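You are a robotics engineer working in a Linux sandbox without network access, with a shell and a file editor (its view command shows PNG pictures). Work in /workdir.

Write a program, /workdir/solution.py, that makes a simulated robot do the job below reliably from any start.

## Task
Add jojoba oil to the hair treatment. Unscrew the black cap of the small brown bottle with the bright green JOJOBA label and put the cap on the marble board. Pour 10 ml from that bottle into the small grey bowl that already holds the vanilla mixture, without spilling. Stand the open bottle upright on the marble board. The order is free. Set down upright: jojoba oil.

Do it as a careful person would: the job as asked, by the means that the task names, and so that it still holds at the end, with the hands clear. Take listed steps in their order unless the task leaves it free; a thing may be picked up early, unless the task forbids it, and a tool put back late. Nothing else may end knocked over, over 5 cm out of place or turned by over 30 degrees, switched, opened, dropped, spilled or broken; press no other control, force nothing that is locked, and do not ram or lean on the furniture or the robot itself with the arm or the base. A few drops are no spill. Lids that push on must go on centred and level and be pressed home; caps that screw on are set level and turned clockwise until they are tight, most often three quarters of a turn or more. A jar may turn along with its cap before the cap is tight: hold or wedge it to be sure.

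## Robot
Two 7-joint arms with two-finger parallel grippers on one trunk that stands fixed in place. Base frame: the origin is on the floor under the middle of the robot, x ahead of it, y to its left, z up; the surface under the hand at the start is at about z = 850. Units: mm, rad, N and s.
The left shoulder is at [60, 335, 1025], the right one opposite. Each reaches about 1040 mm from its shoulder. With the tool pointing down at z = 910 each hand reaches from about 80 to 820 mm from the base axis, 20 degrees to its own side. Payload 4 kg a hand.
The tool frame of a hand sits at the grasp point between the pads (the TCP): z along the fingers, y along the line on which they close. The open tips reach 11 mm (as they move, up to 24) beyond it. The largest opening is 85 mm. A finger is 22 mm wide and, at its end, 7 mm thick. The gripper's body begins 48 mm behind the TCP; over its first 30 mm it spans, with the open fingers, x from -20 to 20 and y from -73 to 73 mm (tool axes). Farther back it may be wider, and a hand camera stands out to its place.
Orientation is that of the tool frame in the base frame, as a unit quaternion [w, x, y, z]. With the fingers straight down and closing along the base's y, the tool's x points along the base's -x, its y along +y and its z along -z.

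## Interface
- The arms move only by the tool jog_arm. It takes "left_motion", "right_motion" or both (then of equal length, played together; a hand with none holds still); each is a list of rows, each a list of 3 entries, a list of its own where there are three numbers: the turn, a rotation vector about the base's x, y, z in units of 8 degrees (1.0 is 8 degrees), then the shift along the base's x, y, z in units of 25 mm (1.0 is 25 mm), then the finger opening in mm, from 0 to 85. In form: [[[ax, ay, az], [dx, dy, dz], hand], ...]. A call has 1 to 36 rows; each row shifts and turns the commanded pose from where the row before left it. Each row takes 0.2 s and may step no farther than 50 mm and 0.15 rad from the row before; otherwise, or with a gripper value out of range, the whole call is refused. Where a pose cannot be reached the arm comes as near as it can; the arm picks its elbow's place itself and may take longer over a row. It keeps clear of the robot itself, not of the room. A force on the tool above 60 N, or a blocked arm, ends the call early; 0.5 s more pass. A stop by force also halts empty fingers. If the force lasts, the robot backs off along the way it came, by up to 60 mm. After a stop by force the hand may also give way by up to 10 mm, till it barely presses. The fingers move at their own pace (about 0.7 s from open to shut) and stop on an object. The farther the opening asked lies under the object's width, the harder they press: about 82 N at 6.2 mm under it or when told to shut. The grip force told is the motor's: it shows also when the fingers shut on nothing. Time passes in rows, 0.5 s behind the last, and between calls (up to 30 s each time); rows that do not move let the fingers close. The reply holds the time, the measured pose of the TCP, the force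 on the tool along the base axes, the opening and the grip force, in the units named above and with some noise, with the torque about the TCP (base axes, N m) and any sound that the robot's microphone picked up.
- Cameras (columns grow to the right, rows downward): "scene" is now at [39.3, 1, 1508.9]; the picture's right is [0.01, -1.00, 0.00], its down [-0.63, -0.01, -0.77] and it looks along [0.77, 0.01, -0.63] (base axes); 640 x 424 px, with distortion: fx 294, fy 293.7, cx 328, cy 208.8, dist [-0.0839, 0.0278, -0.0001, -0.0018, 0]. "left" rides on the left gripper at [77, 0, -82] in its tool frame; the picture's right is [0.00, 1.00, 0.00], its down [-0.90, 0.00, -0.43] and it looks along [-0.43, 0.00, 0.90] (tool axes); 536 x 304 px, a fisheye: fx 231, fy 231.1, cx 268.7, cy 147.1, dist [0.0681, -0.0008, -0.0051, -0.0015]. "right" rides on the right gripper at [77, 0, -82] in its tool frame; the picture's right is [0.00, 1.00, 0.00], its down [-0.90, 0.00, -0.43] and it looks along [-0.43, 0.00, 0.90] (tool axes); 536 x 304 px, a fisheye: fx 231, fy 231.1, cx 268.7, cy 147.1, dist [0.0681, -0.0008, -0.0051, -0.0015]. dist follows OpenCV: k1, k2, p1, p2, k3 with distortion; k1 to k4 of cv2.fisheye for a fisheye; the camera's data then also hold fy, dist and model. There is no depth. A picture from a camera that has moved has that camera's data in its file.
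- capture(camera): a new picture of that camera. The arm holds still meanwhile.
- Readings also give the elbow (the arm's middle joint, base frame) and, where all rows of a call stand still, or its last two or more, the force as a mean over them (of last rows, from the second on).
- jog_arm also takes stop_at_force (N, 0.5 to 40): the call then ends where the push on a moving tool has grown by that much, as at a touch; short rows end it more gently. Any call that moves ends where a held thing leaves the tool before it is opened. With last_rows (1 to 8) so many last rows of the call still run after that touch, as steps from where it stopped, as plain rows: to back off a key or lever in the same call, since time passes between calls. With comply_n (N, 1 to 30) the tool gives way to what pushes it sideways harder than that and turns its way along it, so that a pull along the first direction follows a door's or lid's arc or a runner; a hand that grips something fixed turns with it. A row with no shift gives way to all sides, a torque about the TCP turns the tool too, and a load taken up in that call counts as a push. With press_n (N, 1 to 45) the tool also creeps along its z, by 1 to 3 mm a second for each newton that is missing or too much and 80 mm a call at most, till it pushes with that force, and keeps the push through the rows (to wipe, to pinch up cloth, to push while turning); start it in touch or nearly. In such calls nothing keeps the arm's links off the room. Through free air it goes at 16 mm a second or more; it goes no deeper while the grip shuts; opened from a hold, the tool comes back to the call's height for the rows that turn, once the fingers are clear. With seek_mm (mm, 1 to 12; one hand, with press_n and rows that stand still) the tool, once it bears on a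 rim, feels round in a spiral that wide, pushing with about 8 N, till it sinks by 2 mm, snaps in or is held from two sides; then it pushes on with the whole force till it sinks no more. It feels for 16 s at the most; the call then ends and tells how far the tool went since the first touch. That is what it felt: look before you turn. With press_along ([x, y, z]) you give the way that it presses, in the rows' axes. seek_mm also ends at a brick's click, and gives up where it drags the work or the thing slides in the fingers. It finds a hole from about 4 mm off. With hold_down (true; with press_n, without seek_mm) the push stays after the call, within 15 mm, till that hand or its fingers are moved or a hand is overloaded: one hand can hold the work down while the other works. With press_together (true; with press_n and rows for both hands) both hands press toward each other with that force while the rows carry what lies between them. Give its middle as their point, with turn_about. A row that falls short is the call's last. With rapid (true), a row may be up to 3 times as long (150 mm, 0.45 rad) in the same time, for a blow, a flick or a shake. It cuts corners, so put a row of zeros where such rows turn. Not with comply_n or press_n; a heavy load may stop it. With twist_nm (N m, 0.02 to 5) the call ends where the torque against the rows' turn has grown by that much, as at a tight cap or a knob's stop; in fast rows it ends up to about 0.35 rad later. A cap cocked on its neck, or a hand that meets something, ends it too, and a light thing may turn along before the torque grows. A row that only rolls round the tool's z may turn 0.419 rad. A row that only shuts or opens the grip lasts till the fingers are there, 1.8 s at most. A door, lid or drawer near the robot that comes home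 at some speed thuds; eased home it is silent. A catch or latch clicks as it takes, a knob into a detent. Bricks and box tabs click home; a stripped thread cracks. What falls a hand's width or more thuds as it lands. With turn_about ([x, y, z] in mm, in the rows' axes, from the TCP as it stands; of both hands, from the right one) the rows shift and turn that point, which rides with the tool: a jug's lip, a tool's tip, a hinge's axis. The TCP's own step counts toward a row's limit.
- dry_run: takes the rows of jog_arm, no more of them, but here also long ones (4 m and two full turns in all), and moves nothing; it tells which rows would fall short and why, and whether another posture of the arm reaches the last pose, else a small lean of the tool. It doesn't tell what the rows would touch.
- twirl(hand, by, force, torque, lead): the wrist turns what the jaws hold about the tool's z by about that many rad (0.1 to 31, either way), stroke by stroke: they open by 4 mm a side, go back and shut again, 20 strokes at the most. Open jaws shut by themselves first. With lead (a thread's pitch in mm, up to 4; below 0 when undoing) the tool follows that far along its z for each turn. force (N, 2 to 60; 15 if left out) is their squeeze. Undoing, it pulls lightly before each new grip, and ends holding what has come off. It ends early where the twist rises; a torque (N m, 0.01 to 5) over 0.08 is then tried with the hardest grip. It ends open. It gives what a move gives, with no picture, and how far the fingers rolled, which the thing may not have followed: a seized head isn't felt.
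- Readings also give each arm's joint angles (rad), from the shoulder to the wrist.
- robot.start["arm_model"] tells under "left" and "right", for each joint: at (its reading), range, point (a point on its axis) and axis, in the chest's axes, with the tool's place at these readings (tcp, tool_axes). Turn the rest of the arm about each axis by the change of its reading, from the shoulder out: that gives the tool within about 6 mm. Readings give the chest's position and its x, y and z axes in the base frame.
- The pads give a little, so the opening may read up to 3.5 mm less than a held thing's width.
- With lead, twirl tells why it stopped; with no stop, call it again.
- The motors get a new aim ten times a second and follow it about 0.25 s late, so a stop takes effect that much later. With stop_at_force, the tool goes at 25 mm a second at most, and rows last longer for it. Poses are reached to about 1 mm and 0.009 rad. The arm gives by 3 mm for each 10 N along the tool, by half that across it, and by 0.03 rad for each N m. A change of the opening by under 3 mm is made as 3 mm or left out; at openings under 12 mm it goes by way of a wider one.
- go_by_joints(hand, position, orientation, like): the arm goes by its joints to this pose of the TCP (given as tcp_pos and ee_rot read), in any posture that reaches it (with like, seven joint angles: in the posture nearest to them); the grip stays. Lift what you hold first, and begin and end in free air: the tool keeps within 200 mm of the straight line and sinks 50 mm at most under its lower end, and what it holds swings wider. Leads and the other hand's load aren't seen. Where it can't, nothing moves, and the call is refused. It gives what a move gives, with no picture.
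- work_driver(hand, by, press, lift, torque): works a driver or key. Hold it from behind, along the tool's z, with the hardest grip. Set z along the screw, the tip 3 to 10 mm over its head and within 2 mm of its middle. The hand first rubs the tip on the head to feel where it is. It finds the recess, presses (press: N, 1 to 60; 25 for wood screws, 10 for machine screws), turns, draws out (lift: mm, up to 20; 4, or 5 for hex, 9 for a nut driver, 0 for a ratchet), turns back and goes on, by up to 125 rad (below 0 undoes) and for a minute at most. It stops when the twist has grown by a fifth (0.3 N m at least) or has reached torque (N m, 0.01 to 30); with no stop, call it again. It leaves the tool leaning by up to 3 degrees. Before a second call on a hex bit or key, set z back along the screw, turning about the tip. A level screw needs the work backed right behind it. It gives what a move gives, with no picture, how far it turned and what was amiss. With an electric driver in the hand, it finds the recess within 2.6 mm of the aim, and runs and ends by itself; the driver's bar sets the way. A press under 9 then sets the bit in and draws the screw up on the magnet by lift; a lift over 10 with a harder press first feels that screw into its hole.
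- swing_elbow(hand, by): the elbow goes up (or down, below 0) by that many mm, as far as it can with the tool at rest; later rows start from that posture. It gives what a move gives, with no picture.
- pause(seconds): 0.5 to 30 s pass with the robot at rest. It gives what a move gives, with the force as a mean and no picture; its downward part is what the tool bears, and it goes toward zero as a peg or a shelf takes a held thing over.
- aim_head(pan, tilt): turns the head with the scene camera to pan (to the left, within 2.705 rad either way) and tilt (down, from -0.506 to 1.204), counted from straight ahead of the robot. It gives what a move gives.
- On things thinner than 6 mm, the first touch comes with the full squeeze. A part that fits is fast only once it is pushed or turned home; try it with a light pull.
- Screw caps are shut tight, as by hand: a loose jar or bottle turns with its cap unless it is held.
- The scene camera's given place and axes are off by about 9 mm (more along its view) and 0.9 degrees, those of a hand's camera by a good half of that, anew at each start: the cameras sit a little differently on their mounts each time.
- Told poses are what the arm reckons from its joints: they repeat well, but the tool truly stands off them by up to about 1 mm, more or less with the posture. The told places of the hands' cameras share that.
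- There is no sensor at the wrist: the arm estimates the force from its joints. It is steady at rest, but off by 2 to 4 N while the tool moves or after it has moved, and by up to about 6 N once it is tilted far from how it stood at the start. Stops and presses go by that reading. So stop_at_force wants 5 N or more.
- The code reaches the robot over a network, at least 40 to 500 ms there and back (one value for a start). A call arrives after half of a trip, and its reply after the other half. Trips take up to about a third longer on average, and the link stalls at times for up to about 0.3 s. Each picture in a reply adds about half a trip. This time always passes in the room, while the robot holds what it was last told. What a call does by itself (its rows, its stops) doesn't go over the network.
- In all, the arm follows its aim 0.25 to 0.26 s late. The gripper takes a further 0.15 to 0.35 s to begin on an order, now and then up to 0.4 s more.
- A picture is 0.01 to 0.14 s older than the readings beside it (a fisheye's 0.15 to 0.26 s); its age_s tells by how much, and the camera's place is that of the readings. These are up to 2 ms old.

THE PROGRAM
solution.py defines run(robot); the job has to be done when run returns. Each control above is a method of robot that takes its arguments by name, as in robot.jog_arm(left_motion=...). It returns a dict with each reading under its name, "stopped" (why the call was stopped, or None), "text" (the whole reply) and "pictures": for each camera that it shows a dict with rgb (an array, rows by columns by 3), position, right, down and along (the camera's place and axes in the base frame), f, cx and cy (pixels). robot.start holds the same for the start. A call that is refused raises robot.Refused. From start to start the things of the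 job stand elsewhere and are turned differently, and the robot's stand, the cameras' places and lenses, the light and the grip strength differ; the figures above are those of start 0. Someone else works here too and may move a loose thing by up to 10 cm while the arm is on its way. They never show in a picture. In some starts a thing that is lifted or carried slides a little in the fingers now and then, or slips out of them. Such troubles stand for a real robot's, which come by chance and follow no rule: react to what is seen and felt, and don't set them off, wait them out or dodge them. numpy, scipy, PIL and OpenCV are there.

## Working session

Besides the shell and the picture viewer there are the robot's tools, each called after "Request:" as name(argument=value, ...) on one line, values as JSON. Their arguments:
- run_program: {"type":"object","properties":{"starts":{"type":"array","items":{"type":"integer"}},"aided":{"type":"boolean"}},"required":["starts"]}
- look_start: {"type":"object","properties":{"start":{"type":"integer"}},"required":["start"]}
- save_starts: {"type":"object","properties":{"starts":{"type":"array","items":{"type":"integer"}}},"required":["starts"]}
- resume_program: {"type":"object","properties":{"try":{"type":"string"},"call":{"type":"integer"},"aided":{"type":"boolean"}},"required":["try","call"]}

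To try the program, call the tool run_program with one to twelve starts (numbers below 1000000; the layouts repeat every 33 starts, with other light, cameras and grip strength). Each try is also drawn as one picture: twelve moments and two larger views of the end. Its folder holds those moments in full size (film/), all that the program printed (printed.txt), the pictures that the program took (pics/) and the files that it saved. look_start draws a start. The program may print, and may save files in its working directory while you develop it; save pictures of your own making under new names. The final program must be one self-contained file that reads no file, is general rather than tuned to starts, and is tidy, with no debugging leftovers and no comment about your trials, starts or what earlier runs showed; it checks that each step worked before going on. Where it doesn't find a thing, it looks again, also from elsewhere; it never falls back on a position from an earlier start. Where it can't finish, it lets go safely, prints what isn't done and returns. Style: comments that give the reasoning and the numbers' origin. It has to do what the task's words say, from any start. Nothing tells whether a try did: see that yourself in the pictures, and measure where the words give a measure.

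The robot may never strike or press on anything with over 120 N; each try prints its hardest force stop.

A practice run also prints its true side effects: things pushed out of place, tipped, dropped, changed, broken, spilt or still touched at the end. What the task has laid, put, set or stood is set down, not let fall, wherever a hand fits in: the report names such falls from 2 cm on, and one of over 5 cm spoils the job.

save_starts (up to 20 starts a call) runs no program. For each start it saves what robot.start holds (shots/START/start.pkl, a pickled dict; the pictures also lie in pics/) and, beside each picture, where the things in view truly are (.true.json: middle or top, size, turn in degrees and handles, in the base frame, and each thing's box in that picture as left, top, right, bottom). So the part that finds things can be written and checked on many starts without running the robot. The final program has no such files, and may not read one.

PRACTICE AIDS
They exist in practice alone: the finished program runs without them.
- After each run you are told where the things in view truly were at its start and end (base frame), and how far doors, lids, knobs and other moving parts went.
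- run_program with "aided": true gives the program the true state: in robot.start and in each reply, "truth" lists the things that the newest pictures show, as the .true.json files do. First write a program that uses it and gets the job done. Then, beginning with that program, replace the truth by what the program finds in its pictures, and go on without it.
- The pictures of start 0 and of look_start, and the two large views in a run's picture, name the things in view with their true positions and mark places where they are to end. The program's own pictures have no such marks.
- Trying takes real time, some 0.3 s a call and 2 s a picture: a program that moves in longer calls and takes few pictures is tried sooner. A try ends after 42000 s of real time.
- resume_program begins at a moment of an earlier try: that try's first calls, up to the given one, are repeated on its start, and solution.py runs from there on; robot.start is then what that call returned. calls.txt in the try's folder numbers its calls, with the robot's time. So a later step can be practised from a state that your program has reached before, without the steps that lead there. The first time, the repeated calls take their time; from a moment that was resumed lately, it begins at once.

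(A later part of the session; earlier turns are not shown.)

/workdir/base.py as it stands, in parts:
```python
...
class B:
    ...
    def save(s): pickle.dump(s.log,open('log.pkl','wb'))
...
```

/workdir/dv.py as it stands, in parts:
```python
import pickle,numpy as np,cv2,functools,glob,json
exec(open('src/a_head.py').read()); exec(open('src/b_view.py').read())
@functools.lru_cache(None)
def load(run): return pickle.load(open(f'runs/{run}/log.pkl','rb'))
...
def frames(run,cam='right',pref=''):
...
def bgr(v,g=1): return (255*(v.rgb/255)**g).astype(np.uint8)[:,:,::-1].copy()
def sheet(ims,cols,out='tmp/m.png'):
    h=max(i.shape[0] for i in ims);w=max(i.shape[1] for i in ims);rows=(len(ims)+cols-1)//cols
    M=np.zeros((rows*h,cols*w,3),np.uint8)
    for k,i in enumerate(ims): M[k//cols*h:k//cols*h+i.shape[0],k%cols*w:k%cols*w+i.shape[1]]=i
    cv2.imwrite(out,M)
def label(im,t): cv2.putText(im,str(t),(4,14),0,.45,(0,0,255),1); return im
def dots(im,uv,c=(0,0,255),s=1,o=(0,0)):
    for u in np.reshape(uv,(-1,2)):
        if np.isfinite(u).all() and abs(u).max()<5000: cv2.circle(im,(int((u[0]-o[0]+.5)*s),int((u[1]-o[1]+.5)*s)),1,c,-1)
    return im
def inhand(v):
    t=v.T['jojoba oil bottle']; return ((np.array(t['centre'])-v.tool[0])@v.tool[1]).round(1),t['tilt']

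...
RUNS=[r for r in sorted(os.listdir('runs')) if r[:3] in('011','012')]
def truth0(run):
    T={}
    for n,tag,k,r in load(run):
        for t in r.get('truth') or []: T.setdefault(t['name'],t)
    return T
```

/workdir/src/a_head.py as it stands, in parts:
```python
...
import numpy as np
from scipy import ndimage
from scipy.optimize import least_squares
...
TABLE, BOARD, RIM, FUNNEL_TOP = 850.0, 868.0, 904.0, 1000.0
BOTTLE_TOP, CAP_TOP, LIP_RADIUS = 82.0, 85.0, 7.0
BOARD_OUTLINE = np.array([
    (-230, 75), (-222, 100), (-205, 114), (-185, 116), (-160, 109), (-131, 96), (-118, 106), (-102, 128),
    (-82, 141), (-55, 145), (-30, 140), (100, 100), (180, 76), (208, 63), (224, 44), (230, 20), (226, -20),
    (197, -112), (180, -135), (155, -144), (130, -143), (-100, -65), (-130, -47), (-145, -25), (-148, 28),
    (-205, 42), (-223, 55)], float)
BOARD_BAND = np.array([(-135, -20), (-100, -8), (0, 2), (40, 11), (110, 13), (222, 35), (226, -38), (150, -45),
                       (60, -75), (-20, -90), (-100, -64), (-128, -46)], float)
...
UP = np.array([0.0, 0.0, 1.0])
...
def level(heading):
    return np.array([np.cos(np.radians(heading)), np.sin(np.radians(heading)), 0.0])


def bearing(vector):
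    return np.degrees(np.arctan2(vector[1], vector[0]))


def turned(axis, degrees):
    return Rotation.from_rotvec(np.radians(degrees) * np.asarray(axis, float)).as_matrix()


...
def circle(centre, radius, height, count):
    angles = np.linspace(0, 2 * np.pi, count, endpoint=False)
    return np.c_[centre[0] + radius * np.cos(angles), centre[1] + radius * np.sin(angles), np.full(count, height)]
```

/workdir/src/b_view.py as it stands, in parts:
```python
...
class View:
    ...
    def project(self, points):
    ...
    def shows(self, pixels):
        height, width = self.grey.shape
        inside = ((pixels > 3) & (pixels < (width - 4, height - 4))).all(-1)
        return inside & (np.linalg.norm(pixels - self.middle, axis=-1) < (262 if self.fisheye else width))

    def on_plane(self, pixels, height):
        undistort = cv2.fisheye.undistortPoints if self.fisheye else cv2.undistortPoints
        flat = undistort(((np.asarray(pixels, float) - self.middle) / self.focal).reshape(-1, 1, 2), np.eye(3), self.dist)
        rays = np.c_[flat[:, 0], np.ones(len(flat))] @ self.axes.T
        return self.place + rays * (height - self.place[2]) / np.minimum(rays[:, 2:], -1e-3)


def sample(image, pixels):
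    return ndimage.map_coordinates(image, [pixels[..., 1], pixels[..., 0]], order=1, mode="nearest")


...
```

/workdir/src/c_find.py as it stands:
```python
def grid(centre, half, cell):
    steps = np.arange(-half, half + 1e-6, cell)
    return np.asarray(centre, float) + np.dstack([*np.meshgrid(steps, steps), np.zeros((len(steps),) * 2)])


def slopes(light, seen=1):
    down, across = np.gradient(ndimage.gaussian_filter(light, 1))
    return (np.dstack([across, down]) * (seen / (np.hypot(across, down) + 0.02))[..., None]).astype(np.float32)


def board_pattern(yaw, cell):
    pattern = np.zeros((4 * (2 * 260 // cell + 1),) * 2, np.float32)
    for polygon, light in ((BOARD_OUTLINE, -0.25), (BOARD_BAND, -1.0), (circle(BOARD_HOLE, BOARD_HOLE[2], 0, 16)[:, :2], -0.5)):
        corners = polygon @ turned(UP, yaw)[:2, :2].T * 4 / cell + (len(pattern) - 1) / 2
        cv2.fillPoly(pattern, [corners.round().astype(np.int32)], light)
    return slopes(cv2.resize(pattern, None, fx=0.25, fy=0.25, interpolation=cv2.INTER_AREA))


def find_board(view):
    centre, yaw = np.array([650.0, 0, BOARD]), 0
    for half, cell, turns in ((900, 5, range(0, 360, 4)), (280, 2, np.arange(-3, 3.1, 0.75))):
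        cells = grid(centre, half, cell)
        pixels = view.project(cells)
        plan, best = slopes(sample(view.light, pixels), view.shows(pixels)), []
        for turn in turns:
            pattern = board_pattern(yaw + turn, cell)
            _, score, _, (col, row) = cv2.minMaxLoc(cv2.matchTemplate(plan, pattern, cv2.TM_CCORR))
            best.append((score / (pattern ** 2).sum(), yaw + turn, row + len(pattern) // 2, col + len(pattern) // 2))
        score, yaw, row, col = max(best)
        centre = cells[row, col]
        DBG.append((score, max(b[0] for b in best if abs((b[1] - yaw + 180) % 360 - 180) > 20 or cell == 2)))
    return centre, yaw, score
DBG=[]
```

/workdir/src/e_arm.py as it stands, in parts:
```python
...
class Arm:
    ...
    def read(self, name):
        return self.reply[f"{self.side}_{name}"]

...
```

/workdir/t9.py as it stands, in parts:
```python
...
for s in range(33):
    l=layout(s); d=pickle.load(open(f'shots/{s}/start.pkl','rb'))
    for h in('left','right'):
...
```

```bash
cd /workdir; cat > t16.py <<'E'
from dv import *
exec(open('src/c_find.py').read())
ims=[];acc=[]
for run in RUNS:
    T=truth0(run)['marble board']
    v=frames(run,'right','survey')[1]
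    g=grid((0,0,0),260,1)[90:-90]; P=np.r_[T['centre'][:2],BOARD]+g@turned(UP,T['yaw']).T
    px=v.project(P).astype(np.float32)
    im=cv2.remap(bgr(v),px[...,0],px[...,1],cv2.INTER_LINEAR); acc.append(im.copy())
    for poly in(BOARD_OUTLINE,BOARD_BAND): dots(im,poly+(260,170))
    ims.append(label(im,run[9:]))
med=np.median(acc,0).astype(np.uint8); cv2.imwrite('tmp/med.png',med)
for poly in(BOARD_OUTLINE,BOARD_BAND): dots(med,poly+(260,170))
sheet([ims[i] for i in(0,1,2,3,4,6,8,9)]+[med],3)
E
python t16.py
```

```text
(no output)
```

View /workdir/tmp/m.png

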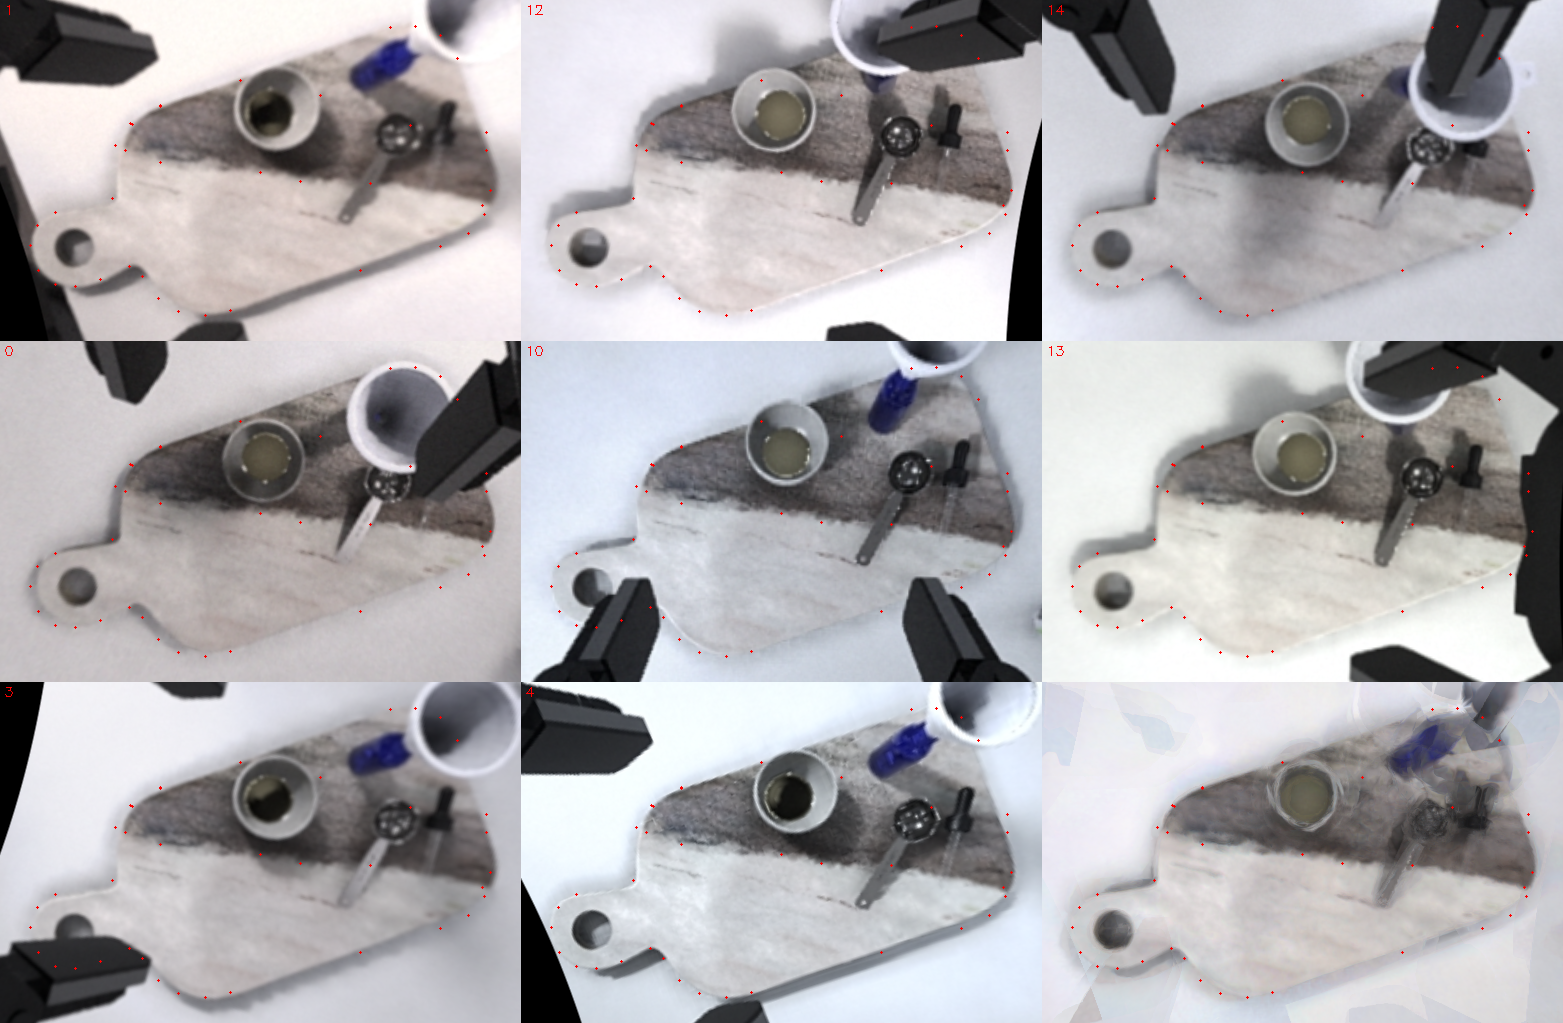

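```bash
cd /workdir; cat > t17.py <<'E'
from dv import *
exec(open('src/c_find.py').read())
acc=[]
for run in RUNS:
    T=truth0(run)['marble board']
    for v in frames(run,'right','survey')+frames(run,'left','put_cap')[1:]:
        g=grid((0,0,0),260,1/3)[270:-270]; P=np.r_[T['centre'][:2],BOARD]+g@turned(UP,T['yaw']).T
        px=v.project(P).astype(np.float32)
        im=cv2.remap(bgr(v),px[...,0],px[...,1],cv2.INTER_LINEAR).astype(np.float32)
        ref=np.median(im[(170+50)*3:(170+100)*3,(260-80)*3:(260+40)*3].reshape(-1,3),0)
        im=im/ref*180; im[~v.shows(px)]=np.nan; acc.append(im.astype(np.float16))
med=np.nanmedian(np.array(acc,np.float32),0)
out=np.clip(np.interp(med,[0,150,215],[0,130,255]),0,255).astype(np.uint8)
for x in range(-250,251,50):
    for y in range(-150,151,50):
        cv2.drawMarker(out,((x+260)*3,(y+170)*3),(255,0,0),0,8); 
    cv2.putText(out,str(x),((x+260)*3-12,14),0,.45,(255,0,0))
for y in range(-150,151,50): cv2.putText(out,str(y),(0,(y+170)*3-6),0,.45,(255,0,0))
for poly,c in((BOARD_OUTLINE,(0,0,255)),(BOARD_BAND,(0,160,0))): cv2.polylines(out,[((poly+(260,170))*3).astype(np.int32)],True,c,1)
cv2.imwrite('tmp/m.png',out); np.save('tmp/med.npy',med)
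E
python t17.py 2>/dev/null
```

```text
bash:  3568 Killed                     python t17.py 2> /dev/null
```

View /workdir/tmp/m.png

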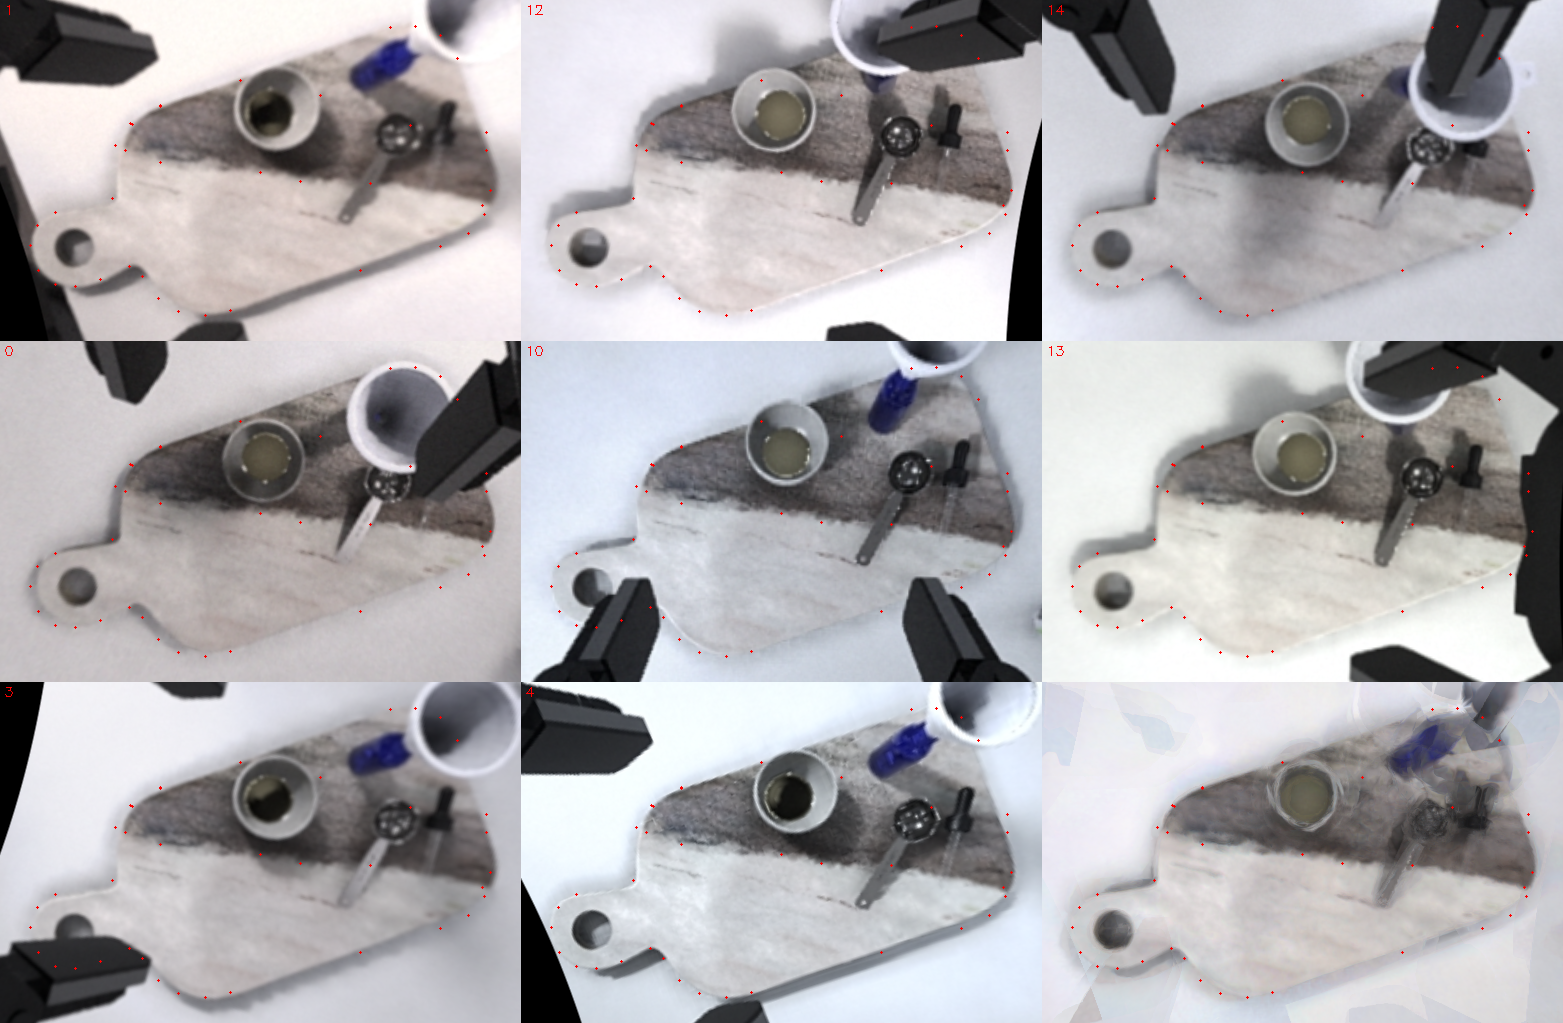

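```bash
cd /workdir; free -m | head -2; sed -i 's/@functools.lru_cache(None)\ndef load/XX/; 0,/@functools.lru_cache(None)/s//@functools.lru_cache(2)/' dv.py
python - <<'E'
s=open('/workdir/t17.py').read()
s=s.replace("260,1/3)[270:-270]","260,1)[90:-90]").replace("(170+50)*3:(170+100)*3,(260-80)*3:(260+40)*3","220:270,180:300")
s=s.replace("out=np.clip","med=cv2.resize(np.nan_to_num(med),None,fx=3,fy=3,interpolation=cv2.INTER_CUBIC)[1:,1:]\nout=np.clip")
open('/workdir/t17.py','w').write(s)
E
python t17.py 2>&1 | tail -3
```

```text
               total        used        free      shared  buff/cache   available
Mem:            3984         270        3804          13          69        3714
```

View /workdir/tmp/m.png

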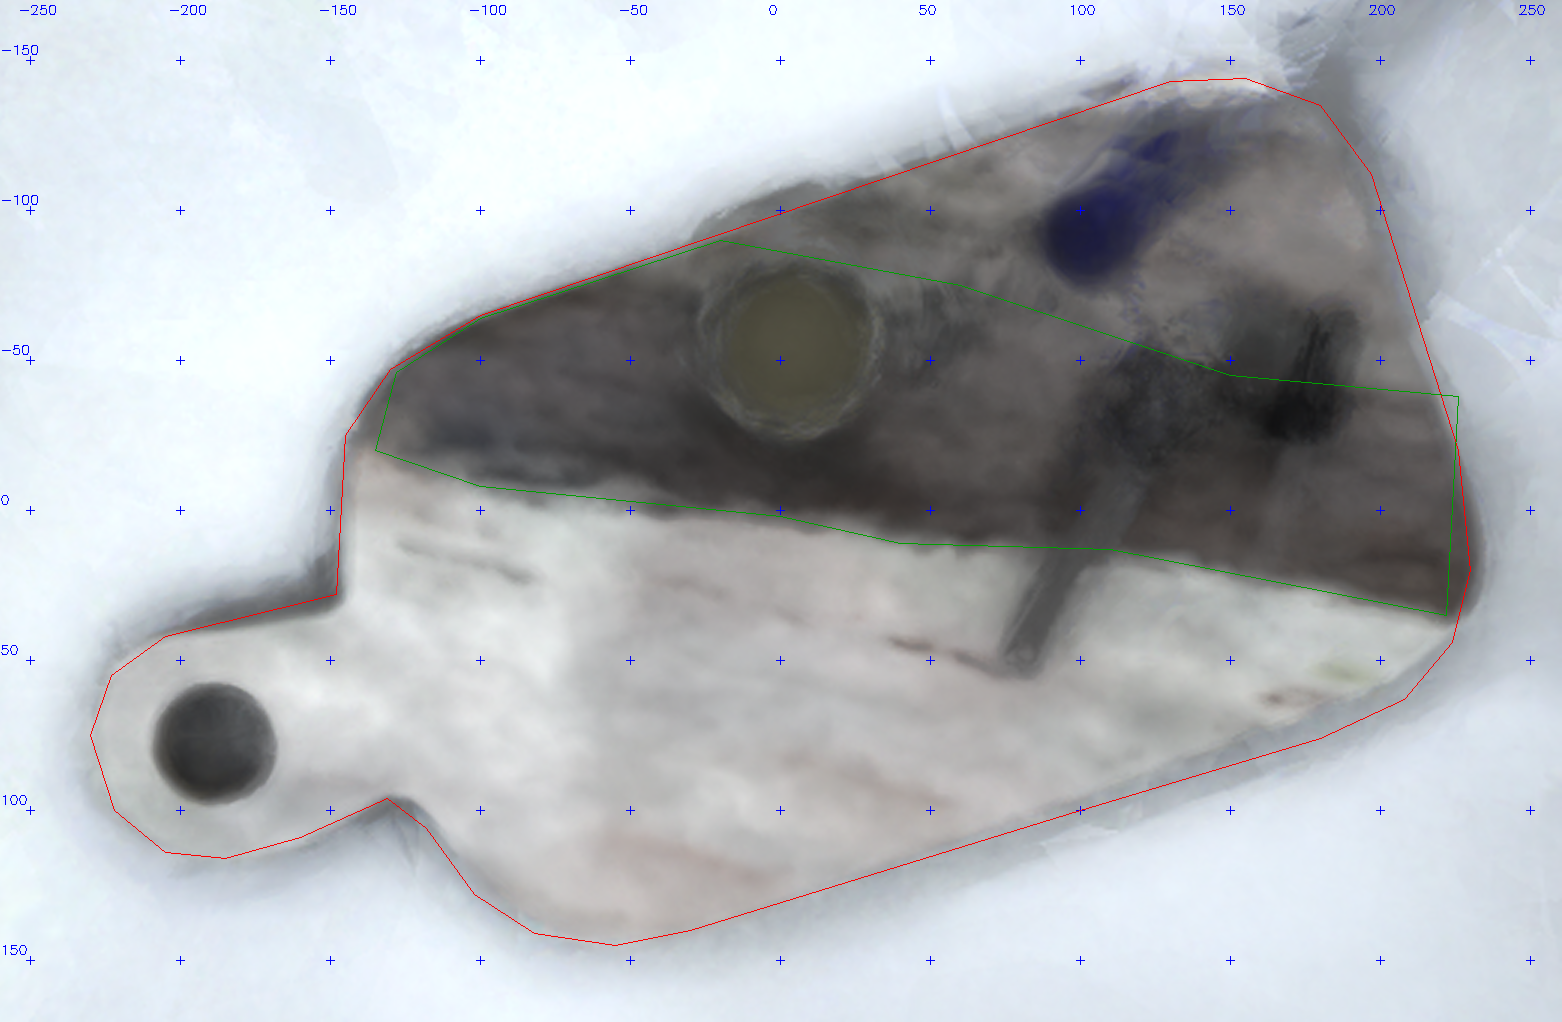

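```bash
cd /workdir; python - <<'E'
s=open('src/a_head.py').read()
a=s.index('BOARD_OUTLINE ='); b=s.index('UP = ')
s=s[:a]+'''DARK_SIDE = [(222, 36), (228, 20), (224, -20), (197, -112), (180, -135), (155, -143), (130, -142), (-100, -65),
             (-128, -47), (-140, -22)]
WHITE_SIDE = [(-146, 32), (-205, 43), (-223, 55), (-230, 75), (-222, 100), (-205, 114), (-185, 116), (-160, 108),
              (-128, 95), (-102, 128), (-82, 140), (-55, 144), (-30, 139), (100, 96), (195, 60)]
BOARD_OUTLINE, BOARD_HOLE = np.array(DARK_SIDE + WHITE_SIDE, float), (-189, 78, 20)
BOARD_BAND = np.array(DARK_SIDE, float)
'''+s[b:]
open('src/a_head.py','w').write(s)
s=open('src/c_find.py').read()
s=s.replace('''def slopes(light, seen=1):
    down, across = np.gradient(ndimage.gaussian_filter(light, 1))
    return (np.dstack([across, down]) * (seen / (np.hypot(across, down) + 0.02))[..., None]).astype(np.float32)
''','''def slopes(light):
    return np.dstack(np.gradient(ndimage.gaussian_filter(light, 1))).astype(np.float32)
''')
s=s.replace("(BOARD_OUTLINE, -0.25), (BOARD_BAND, -1.0)","(BOARD_OUTLINE, -LO), (BOARD_BAND, -1.0)").replace("[:, :2], -0.5)","[:, :2], -HO)")
s=s.replace('''        plan, best = slopes(sample(view.light, pixels), view.shows(pixels)), []
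''','''        plan, best = slopes(sample(view.light, pixels)), []
        plan *= (view.shows(pixels) / (np.linalg.norm(plan, axis=2) + EPS))[..., None]
''').replace("score / (pattern ** 2).sum()","score / np.linalg.norm(pattern, axis=2).sum()")
open('src/c_find.py','w').write(s)
E
cat > t15.py <<'E'
from dv import *
exec(open('src/c_find.py').read())
V=[(truth0(run)['marble board'],frames(run,'right','survey')+frames(run,'left','put_cap')[1:]) for run in RUNS]
for LO,HO,EPS in((.15,1,.02),(.15,1,.06),(.15,1.5,.04),(.3,1.5,.04),(.05,1,.04)):
  E=[]
  for T,vs in V:
    for k,v in enumerate(vs):
        c,y,s=find_board(v); E.append((k,np.linalg.norm((c-T['centre'])[:2]),abs((y-T['yaw']+180)%360-180),DBG[-2][0],DBG[-2][1],s))
  E=np.array(E); print(LO,HO,EPS)
  for k in range(3): e=E[E[:,0]==k]; print('  ',k,np.sort(e[:,1]).round().astype(int),e[:,2].max().round(1),'coarse min',e[:,3].min().round(2),'false max',e[:,4].max().round(2),'fine min',e[:,5].min().round(2))
E
python t15.py
```

```text
0.15 1 0.02
   0 [1 1 1 2 4 4 5 5 6 6 6 6 7 7 9] 2.2 coarse min 0.52 false max 0.46 fine min 0.46
   1 [ 1  1  2  2  3  3  3  4  4  4  4  5  5  7 26] 2.8 coarse min 0.48 false max 0.4 fine min 0.42
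   2 [  2   3   4   4   4   4   6   6   7   9 183 386 480] 142.0 coarse min 0.32 false max 0.42 fine min 0.22
0.15 1 0.06
   0 [1 1 2 2 4 4 5 5 5 5 5 6 6 6 9] 2.2 coarse min 0.39 false max 0.33 fine min 0.33
   1 [ 1  1  1  1  2  3  3  4  4  5  5  5  6  6 28] 2.8 coarse min 0.37 false max 0.32 fine min 0.29
   2 [  1   1   4   4   4   4   4   7   7   7 211 387 480] 150.2 coarse min 0.26 false max 0.33 fine min 0.21
0.15 1.5 0.04
   0 [1 1 2 2 4 4 5 5 5 6 6 6 6 6 9] 2.2 coarse min 0.46 false max 0.37 fine min 0.39
   1 [ 1  1  1  2  2  3  3  4  4  6  6  6  6  6 25] 2.8 coarse min 0.42 false max 0.35 fine min 0.33
   2 [  1   1   1   2   4   4   5   5   7   7 183 369 482] 142.0 coarse min 0.27 false max 0.37 fine min 0.18
0.3 1.5 0.04
   0 [1 2 2 3 4 4 5 5 6 6 6 6 6 7 9] 2.2 coarse min 0.4 false max 0.35 fine min 0.36
   1 [ 1  1  2  2  2  3  3  4  4  5  5  6  6  7 25] 2.8 coarse min 0.38 false max 0.32 fine min 0.3
   2 [  1   4   4   4   4   5   7   7   7   7 183 360 384] 142.0 coarse min 0.26 false max 0.35 fine min 0.17
0.05 1 0.04
   0 [1 1 2 2 4 4 5 5 5 5 5 6 6 6 9] 2.2 coarse min 0.47 false max 0.4 fine min 0.41
   1 [ 1  1  1  2  3  3  3  4  4  5  5  5  6  7 28] 2.8 coarse min 0.44 false max 0.37 fine min 0.37
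   2 [  1   1   1   2   2   4   4   7   7   7 183 386 480] 142.0 coarse min 0.29 false max 0.39 fine min 0.19
```

```bash
cd /workdir; python - <<'E'
s=open('src/c_find.py').read()
a=s.index('def find_board'); 
s=s[:a].replace('-LO','-0.15').replace('-HO','-1.5')+'''def find_board(views):
    centre, yaw = np.array([650.0, 0, BOARD]), 0
    for half, cell, turns in ((900, 5, range(0, 360, 4)), (290, 2, np.arange(-3, 3.1, 0.75))):
        cells, plan, best = grid(centre, half, cell), 0, []
        for view in views:
            pixels = view.project(cells)
            slope = slopes(sample(view.light, pixels))
            plan += slope * (view.shows(pixels) / (np.linalg.norm(slope, axis=2) + 0.04) / len(views))[..., None]
        for turn in turns:
            pattern = board_pattern(yaw + turn, cell)
            _, score, _, (col, row) = cv2.minMaxLoc(cv2.matchTemplate(plan, pattern, cv2.TM_CCORR))
            best.append((score / np.linalg.norm(pattern, axis=2).sum(), yaw + turn, row + len(pattern) // 2, col + len(pattern) // 2))
        score, yaw, row, col = max(best)
        centre = cells[row, col]
        DBG.append((score, max(b[0] for b in best if abs((b[1] - yaw + 180) % 360 - 180) > 20 or cell == 2)))
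    return centre, yaw, score
DBG=[]


def ring_scores(views, centres, radius, height):
    spokes = circle((0, 0), 1, 0, 24)
    middles, total = np.c_[centres[:, :2], np.full(len(centres), height)][:, None], 0
    for view in views:
        pixels = [view.project(middles + spokes * r) for r in (radius - 2.5, radius + 1.2)]
        rise = sample(view.light, pixels[1]) - sample(view.light, pixels[0])
        total += (rise.clip(-0.2, 0.2) * view.shows(pixels[0])).mean(1) / 0.2
    return total / len(views)
'''
open('src/c_find.py','w').write(s)
E
cat > t15.py <<'E'
from dv import *
exec(open('src/c_find.py').read())
for run in RUNS:
    T=truth0(run); vs=frames(run,'right','survey'); B=T['marble board']; out=[]
    for u in(vs[1:],vs):
        c,y,s=find_board(u); out.append(f"{(c-B['centre'])[:2].round().astype(int)} {(y-B['yaw']+180)%360-180:4.1f} {DBG[-2][0]:.2f}/{DBG[-2][1]:.2f} {s:.2f}")
    C=grid(c,260,2).reshape(-1,3)
    for name,r,z in(('small mixing bowl',35.1,903),('cobalt dropper bottle',RF:=33,999)):
        t=np.array(T[name]['centre'][:2]); S=[ring_scores([v],C,r,z) for v in vs]; far=np.linalg.norm(C[:,:2]-t,axis=1)>20
        out.append(' '.join(f"{s[~far].max():.2f}/{s[far].max():.2f}" for s in(*S,(S[0]+S[1])/2))+str((C[np.argmax(S[0]+S[1]),:2]-t).round().astype(int)))
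    print(run[9:].ljust(2),' | '.join(out))
E
python t15.py; python -c "
exec(open('dv.py').read()); T=truth0('012_start0'); print(T['funnel'],T['cobalt dropper bottle'])"
```

```text
1  [4 0] -0.5 0.52/0.32 0.47 | [4 0] -0.5 0.50/0.32 0.46 | 0.76/0.64 0.71/0.71 0.70/0.53[ 3 -2] | 0.63/0.60 0.61/0.67 0.56/0.41[5 0]
12 [5 3] -0.8 0.49/0.31 0.40 | [5 1] -0.8 0.49/0.29 0.41 | 0.62/0.57 0.74/0.51 0.67/0.53[ 3 -1] | 0.53/0.55 0.48/0.52 0.37/0.40[109 -66]
14 [2 2] -0.2 0.58/0.32 0.50 | [-6  4] -1.8 0.47/0.26 0.38 | 0.53/0.64 0.79/0.70 0.63/0.42[1 0] | 0.54/0.58 0.63/0.65 0.34/0.33[-1 -1]
0  [-5 -4] -0.5 0.55/0.33 0.46 | [-6 -2] -1.2 0.54/0.27 0.43 | 0.97/0.63 0.78/0.57 0.76/0.41[-1 -1] | 0.53/0.74 0.48/0.60 0.33/0.37[253 331]
10 [2 3] -0.2 0.51/0.31 0.45 | [2 2] -0.2 0.52/0.28 0.45 | 0.71/0.58 0.75/0.65 0.71/0.41[1 0] | 0.67/0.61 0.73/0.64 0.67/0.45[1 0]
12 [5 3] -0.8 0.49/0.31 0.40 | [5 1] -0.8 0.49/0.29 0.41 | 0.62/0.56 0.71/0.55 0.66/0.56[ 3 -1] | 0.50/0.55 0.53/0.55 0.44/0.41[1 0]
13 [24  6] -2.8 0.42/0.32 0.33 | [3 0] -2.0 0.42/0.30 0.35 | 0.54/0.57 0.77/0.63 0.66/0.51[ 1 -2] | 0.31/0.67 0.46/0.58 0.32/0.47[-86  63]
2  [6 1] -0.5 0.51/0.31 0.43 | [6 1] -0.5 0.53/0.29 0.46 | 0.63/0.57 0.76/0.59 0.66/0.46[ 4 -2] | 0.66/0.62 0.59/0.58 0.58/0.52[ 6 -1]
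3  [3 0] -1.5 0.50/0.31 0.44 | [1 0] -1.2 0.52/0.34 0.46 | 0.54/0.65 0.76/0.59 0.65/0.45[ 1 -1] | 0.60/0.60 0.81/0.58 0.66/0.37[ 2 -2]
4  [0 1]  0.2 0.56/0.32 0.47 | [-1  1]  0.2 0.53/0.30 0.46 | 0.86/0.59 0.81/0.58 0.80/0.46[ 0 -2] | 0.68/0.65 0.70/0.60 0.69/0.38[1 1]
5  [1 6]  0.5 0.51/0.31 0.47 | [2 6]  0.5 0.49/0.31 0.45 | 0.65/0.55 0.65/0.63 0.65/0.53[ 1 -1] | 0.60/0.62 0.64/0.60 0.62/0.52[1 1]
6  [0 1] -0.5 0.56/0.35 0.48 | [-2  2] -1.2 0.53/0.29 0.42 | 0.76/0.56 0.76/0.62 0.66/0.45[2 0] | 0.60/0.82 0.48/0.62 0.37/0.34[ -3 -18]
7  [ 0 -1] -0.5 0.53/0.33 0.46 | [-4 -1] -1.2 0.46/0.30 0.37 | 0.70/0.55 0.82/0.70 0.73/0.37[ 1 -1] | 0.74/0.84 0.72/0.58 0.61/0.42[ 0 -2]
8  [1 2] -0.2 0.58/0.34 0.49 | [-3  3] -1.0 0.55/0.26 0.43 | 0.79/0.67 0.87/0.55 0.76/0.46[1 1] | 0.59/0.68 0.58/0.62 0.39/0.40[15 66]
9  [ 1 -2]  0.0 0.52/0.30 0.48 | [1 0]  0.0 0.54/0.30 0.48 | 0.83/0.60 0.71/0.69 0.74/0.51[ 2 -3] | 0.64/0.65 0.59/0.59 0.60/0.42[ 2 -2]
{'name': 'funnel', 'centre': [668.0, -269.0, 963.0], 'size': [82.0, 69.0, 76.0], 'yaw': -113.0, 'tilt': 0, 'foot_top_z': [925.0, 1000.0]} {'name': 'cobalt dropper bottle', 'centre': [670.0, -264.0, 907.0], 'size': [32.0, 32.0, 79.0], 'yaw': -102.0, 'tilt': 0, 'foot_top_z': [868.0, 947.0]}
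```

```bash
cd /workdir; python - <<'E'
s=open('src/c_find.py').read()
a=s.index('def ring_scores'); 
s=s[:a]+'''def ring_scores(views, cells, cell, radii):
    offsets = grid((0, 0, 0), 22 * cell * 2 // cell, cell) @ (1, 1j, 0)
    ring = np.exp(-2j * np.angle(offsets)) * np.clip(np.minimum(abs(offsets) - radii[0], radii[1] - abs(offsets)) / cell + 0.5, 0, 1)
    field = 0
    for view in views:
        pixels = view.project(cells)
        down, across = np.gradient(ndimage.gaussian_filter(sample(view.light, pixels), SG))
        slope = across + 1j * down
        field += view.shows(pixels) * slope ** 2 / (abs(slope) ** 2 + EP ** 2) / len(views)
    return signal.fftconvolve(field, ring / abs(ring).sum(), "same").real
'''
open('src/c_find.py','w').write(s)
s=open('src/a_head.py').read().replace("import ndimage","import ndimage, signal"); open('src/a_head.py','w').write(s)
E
cat > t15.py <<'E'
from dv import *
exec(open('src/c_find.py').read())
V=[(run,truth0(run),frames(run,'right','survey')) for run in RUNS]
for name,z,opts in(('small mixing bowl',903,((33,39),(34,38),(32,37))),('cobalt dropper bottle',999,((30,36),(31,35.5),(28,34)))):
 for radii in opts:
  for SG,EP in((.5,.02),(.5,.01),(.8,.02)):
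   E=[]
   for run,T,vs in V:
    C=grid((*T['marble board']['centre'][:2],z),260,1.5); t=np.array(T[name]['centre'][:2]); far=np.linalg.norm(C[...,:2]-t,axis=2)>20
    S=[ring_scores([v],C,1.5,radii) for v in vs]; S.append((S[0]+S[1])/2)
    E.append([x for s in S for x in(s[~far].max(),s[far].max())]+[np.linalg.norm(C.reshape(-1,3)[np.argmax(S[2]),:2]-t)])
   E=np.array(E); print(name[:6],radii,SG,EP,*[f"true {E[:,k].min():.2f}..{np.median(E[:,k]):.2f} false {E[:,k+1].max():.2f} bad {(E[:,k]<E[:,k+1]).sum()} |" for k in(0,2,4)],E[:,6].max().round(1))
E
python t15.py
```

```text
small  (33, 39) 0.5 0.02 true 0.70..0.76 false 0.63 bad 0 | true 0.79..0.82 false 0.61 bad 0 | true 0.73..0.79 false 0.37 bad 0 | 5.7
small  (33, 39) 0.5 0.01 true 0.73..0.79 false 0.74 bad 0 | true 0.81..0.85 false 0.68 bad 0 | true 0.75..0.81 false 0.43 bad 0 | 5.6
small  (33, 39) 0.8 0.02 true 0.71..0.77 false 0.64 bad 0 | true 0.77..0.82 false 0.66 bad 0 | true 0.73..0.80 false 0.39 bad 0 | 5.7
small  (34, 38) 0.5 0.02 true 0.76..0.81 false 0.65 bad 0 | true 0.82..0.86 false 0.62 bad 0 | true 0.76..0.83 false 0.39 bad 0 | 5.7
small  (34, 38) 0.5 0.01 true 0.78..0.84 false 0.77 bad 0 | true 0.84..0.88 false 0.69 bad 0 | true 0.78..0.86 false 0.46 bad 0 | 5.7
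small  (34, 38) 0.8 0.02 true 0.75..0.81 false 0.66 bad 0 | true 0.82..0.86 false 0.67 bad 0 | true 0.76..0.83 false 0.40 bad 0 | 5.7
small  (32, 37) 0.5 0.02 true 0.64..0.74 false 0.52 bad 0 | true 0.72..0.77 false 0.66 bad 0 | true 0.69..0.75 false 0.40 bad 0 | 5.7
small  (32, 37) 0.5 0.01 true 0.69..0.76 false 0.58 bad 0 | true 0.75..0.80 false 0.70 bad 0 | true 0.73..0.78 false 0.43 bad 0 | 5.7
small  (32, 37) 0.8 0.02 true 0.65..0.75 false 0.53 bad 0 | true 0.72..0.80 false 0.71 bad 0 | true 0.70..0.77 false 0.41 bad 0 | 5.7
cobalt (30, 36) 0.5 0.02 true 0.29..0.62 false 0.69 bad 1 | true 0.44..0.56 false 0.50 bad 0 | true 0.38..0.59 false 0.36 bad 0 | 6.5
cobalt (30, 36) 0.5 0.01 true 0.35..0.71 false 0.73 bad 1 | true 0.49..0.64 false 0.56 bad 1 | true 0.44..0.67 false 0.39 bad 0 | 6.1
cobalt (30, 36) 0.8 0.02 true 0.29..0.61 false 0.71 bad 1 | true 0.40..0.56 false 0.51 bad 2 | true 0.37..0.61 false 0.37 bad 0 | 6.5
cobalt (31, 35.5) 0.5 0.02 true 0.30..0.64 false 0.70 bad 1 | true 0.47..0.59 false 0.50 bad 0 | true 0.40..0.61 false 0.37 bad 0 | 6.5
cobalt (31, 35.5) 0.5 0.01 true 0.35..0.73 false 0.74 bad 1 | true 0.51..0.66 false 0.56 bad 1 | true 0.45..0.69 false 0.40 bad 0 | 6.1
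cobalt (31, 35.5) 0.8 0.02 true 0.29..0.62 false 0.71 bad 1 | true 0.43..0.58 false 0.51 bad 1 | true 0.39..0.61 false 0.38 bad 0 | 6.5
cobalt (28, 34) 0.5 0.02 true 0.41..0.68 false 0.74 bad 5 | true 0.42..0.57 false 0.65 bad 1 | true 0.42..0.62 false 0.39 bad 0 | 6.4
cobalt (28, 34) 0.5 0.01 true 0.47..0.75 false 0.79 bad 1 | true 0.47..0.62 false 0.74 bad 2 | true 0.47..0.68 false 0.42 bad 0 | 6.4
cobalt (28, 34) 0.8 0.02 true 0.39..0.69 false 0.76 bad 6 | true 0.40..0.58 false 0.65 bad 3 | true 0.41..0.61 false 0.40 bad 0 | 6.4
```

```bash
cd /workdir; cat > t18.py <<'E'
from dv import *
def blobs(v,thr):
    L=np.log(ndimage.gaussian_filter(v.rgb,(.7,.7,0))+20); L-=np.median((L-L.mean(2,keepdims=True))[v.grey>100],0)
    g=L[...,1]-(L[...,0]+L[...,2])/2; m=(g>thr)&(L[...,1]-L[...,0]>thr/3)
    lab,n=ndimage.label(ndimage.binary_dilation(m,iterations=3)); out=[]
    for k in range(1,n+1):
        px=np.argwhere((lab==k)&m)[:,::-1]; p=v.on_plane(px.mean(0),874)[0]; d=np.linalg.norm(p-v.place)
        out.append((len(px)*(d/v.focal[0])**2,g[px[:,1],px[:,0]].mean(),p+12*level(bearing(p-v.place))))
    return out
def report(name,V):
  for thr in(.2,.28):
    tr=[];fa=[];er=[]
    for v,t in V:
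        B=blobs(v,thr); a=[b for b in B if np.linalg.norm(b[2][:2]-t)<60]; f=[b for b in B if np.linalg.norm(b[2][:2]-t)>=60]
        tr.append(round(max([b[0] for b in a],default=0))); fa.append(round(max([b[0] for b in f],default=0)))
        if tr[-1]>200: er.append(np.linalg.norm(max(a,key=lambda b:b[0])[2][:2]-t))
    print(name,thr,'true',sorted(tr),'false',sorted(fa)[-5:],'err',np.round(np.sort(er)[-3:]))
S=[]
for s in range(33):
    st=pickle.load(open(f'shots/{s}/start.pkl','rb')); 
    t=[x for f in glob.glob(f'shots/{s}/**/*.true.json',recursive=True) for x in (lambda j:j if isinstance(j,list) else j.get('things',[]))(json.load(open(f))) if x['name']=='jojoba oil bottle']
    if t: S.append((st,np.array(t[0]['centre'][:2])))
for cam in('scene','left','right'): report('start '+cam,[(View(st['pictures'][cam]),t) for st,t in S])
D={}
for run in RUNS:
    t=np.array(truth0(run)['jojoba oil bottle']['centre'][:2])
    for n,v in(('scene',frames(run,'scene','survey')[0]),('rest',frames(run,'right','survey')[0]),*zip(('far','near'),frames(run,'right','take_b'))): D.setdefault(n,[]).append((v,t))
for n in D: report(n,D[n])
E
python t18.py
```

```text
start scene 0.2 true [207, 210, 242, 249, 250, 253, 254, 255, 261, 280, 297, 298, 304, 305, 311, 319, 322, 328, 332, 337, 339, 342, 350, 350, 352, 353, 360, 400, 401, 419, 420, 521, 573] false [38, 47, 61, 78, 519] err [28. 28. 31.]
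start scene 0.28 true [0, 0, 0, 0, 0, 0, 0, 0, 0, 0, 0, 7, 8, 9, 9, 11, 13, 13, 14, 15, 15, 20, 23, 24, 26, 32, 34, 54, 57, 60, 62, 77, 133] false [0, 0, 0, 0, 0] err []
start left 0.2 true [90, 114, 145, 145, 146, 149, 164, 167, 169, 204, 210, 217, 218, 231, 239, 243, 246, 247, 259, 262, 266, 274, 277, 281, 283, 290, 295, 306, 316, 330, 340, 341, 364] false [14, 24, 25, 26, 41] err [11. 12. 17.]
start left 0.28 true [0, 0, 4, 5, 5, 5, 5, 9, 12, 14, 16, 16, 25, 25, 26, 27, 28, 29, 34, 37, 38, 41, 44, 48, 51, 58, 62, 86, 88, 89, 103, 109, 119] false [0, 0, 0, 0, 0] err []
start right 0.2 true [0, 0, 105, 136, 144, 172, 181, 193, 195, 198, 217, 232, 234, 238, 242, 245, 248, 254, 254, 256, 259, 265, 270, 272, 278, 280, 282, 289, 292, 296, 304, 306, 356] false [0, 0, 0, 0, 0] err [13. 14. 16.]
start right 0.28 true [0, 0, 0, 0, 5, 5, 18, 22, 24, 24, 27, 30, 32, 32, 35, 36, 37, 37, 40, 42, 44, 45, 46, 47, 47, 50, 51, 56, 56, 62, 66, 75, 128] false [0, 0, 0, 0, 0] err []
scene 0.2 true [226, 243, 255, 255, 256, 260, 281, 295, 307, 321, 339, 390, 417, 427, 437] false [19, 29, 30, 42, 54] err [24. 25. 28.]
scene 0.28 true [0, 0, 0, 0, 0, 0, 0, 0, 0, 8, 17, 56, 57, 71, 138] false [0, 0, 0, 0, 0] err []
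rest 0.2 true [0, 0, 0, 0, 0, 0, 0, 0, 54, 56, 63, 67, 68, 79, 96] false [0, 0, 0, 0, 0] err []
rest 0.28 true [0, 0, 0, 0, 0, 0, 0, 0, 0, 0, 0, 0, 0, 0, 0] false [0, 0, 0, 0, 0] err []
far 0.2 true [174, 177, 191, 191, 202, 206, 209, 213, 216, 218, 219, 221, 222, 225, 228] false [8, 8, 15, 23, 30] err [4. 5. 5.]
far 0.28 true [25, 25, 27, 30, 34, 36, 37, 39, 41, 41, 44, 45, 47, 49, 51] false [0, 0, 0, 0, 0] err []
near 0.2 true [450, 463, 466, 469, 474, 478, 480, 480, 481, 481, 484, 487, 487, 501, 503] false [41, 42, 47, 47, 59] err [4. 4. 4.]
near 0.28 true [332, 336, 349, 353, 361, 362, 364, 367, 369, 369, 369, 373, 378, 384, 388] false [0, 0, 0, 0, 0] err [4. 4. 4.]
```

```bash
cd /workdir; cat > t19.py <<'E'
src=open('t18.py').read(); exec(src[:src.index("for cam in('scene'")].replace("(.2,.28)","(.14,.17)"))
ims=[]
for k,(st,t) in enumerate(S):
    v=View(st['pictures']['scene'])
    for b in blobs(v,.2):
        if b[0]>60 and np.linalg.norm(b[2][:2]-t)>60: print(k,b,t); u=v.project(b[2]).astype(int); ims.append(cv2.resize(bgr(v)[max(u[1]-40,0):u[1]+40,max(u[0]-40,0):u[0]+40],None,fx=3,fy=3))
sheet(ims,4)
for cam in('scene','left'): report('start '+cam,[(View(st['pictures'][cam]),t) for st,t in S])
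E
python t19.py
```

```text
9 (np.float64(60.75387974689839), np.float32(0.21122766), array([781.66336765, 490.61755451, 874.        ])) [600.  30.]
26 (np.float64(519.2008512987929), np.float32(0.22484851), array([ 742.90687225, 2391.12505167,  874.        ])) [550. 130.]
29 (np.float64(77.67638848963591), np.float32(0.21935213), array([822.53120314, 536.57028757, 874.        ])) [600.  80.]
start scene 0.14 true [424, 459, 489, 490, 494, 506, 508, 511, 511, 519, 525, 533, 535, 543, 547, 550, 552, 554, 563, 573, 576, 584, 587, 594, 595, 605, 637, 651, 652, 653, 669, 864, 982] false [143, 157, 174, 198, 3807] err [28. 30. 30.]
start scene 0.17 true [340, 342, 344, 355, 362, 366, 369, 373, 386, 394, 395, 400, 401, 410, 411, 419, 424, 436, 442, 443, 445, 446, 454, 466, 466, 479, 493, 500, 505, 529, 549, 644, 750] false [86, 100, 122, 136, 1314] err [28. 29. 30.]
start left 0.14 true [247, 264, 282, 297, 299, 312, 331, 349, 354, 359, 360, 364, 377, 386, 400, 406, 416, 418, 423, 437, 441, 454, 458, 461, 472, 473, 478, 487, 492, 512, 514, 544, 570] false [81, 90, 95, 97, 278] err [11. 12. 14.]
start left 0.17 true [169, 198, 208, 213, 218, 237, 240, 245, 258, 275, 281, 302, 306, 321, 325, 331, 337, 341, 350, 354, 356, 360, 365, 366, 378, 380, 384, 398, 407, 414, 420, 434, 443] false [45, 48, 50, 50, 65] err [11. 12. 15.]
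```

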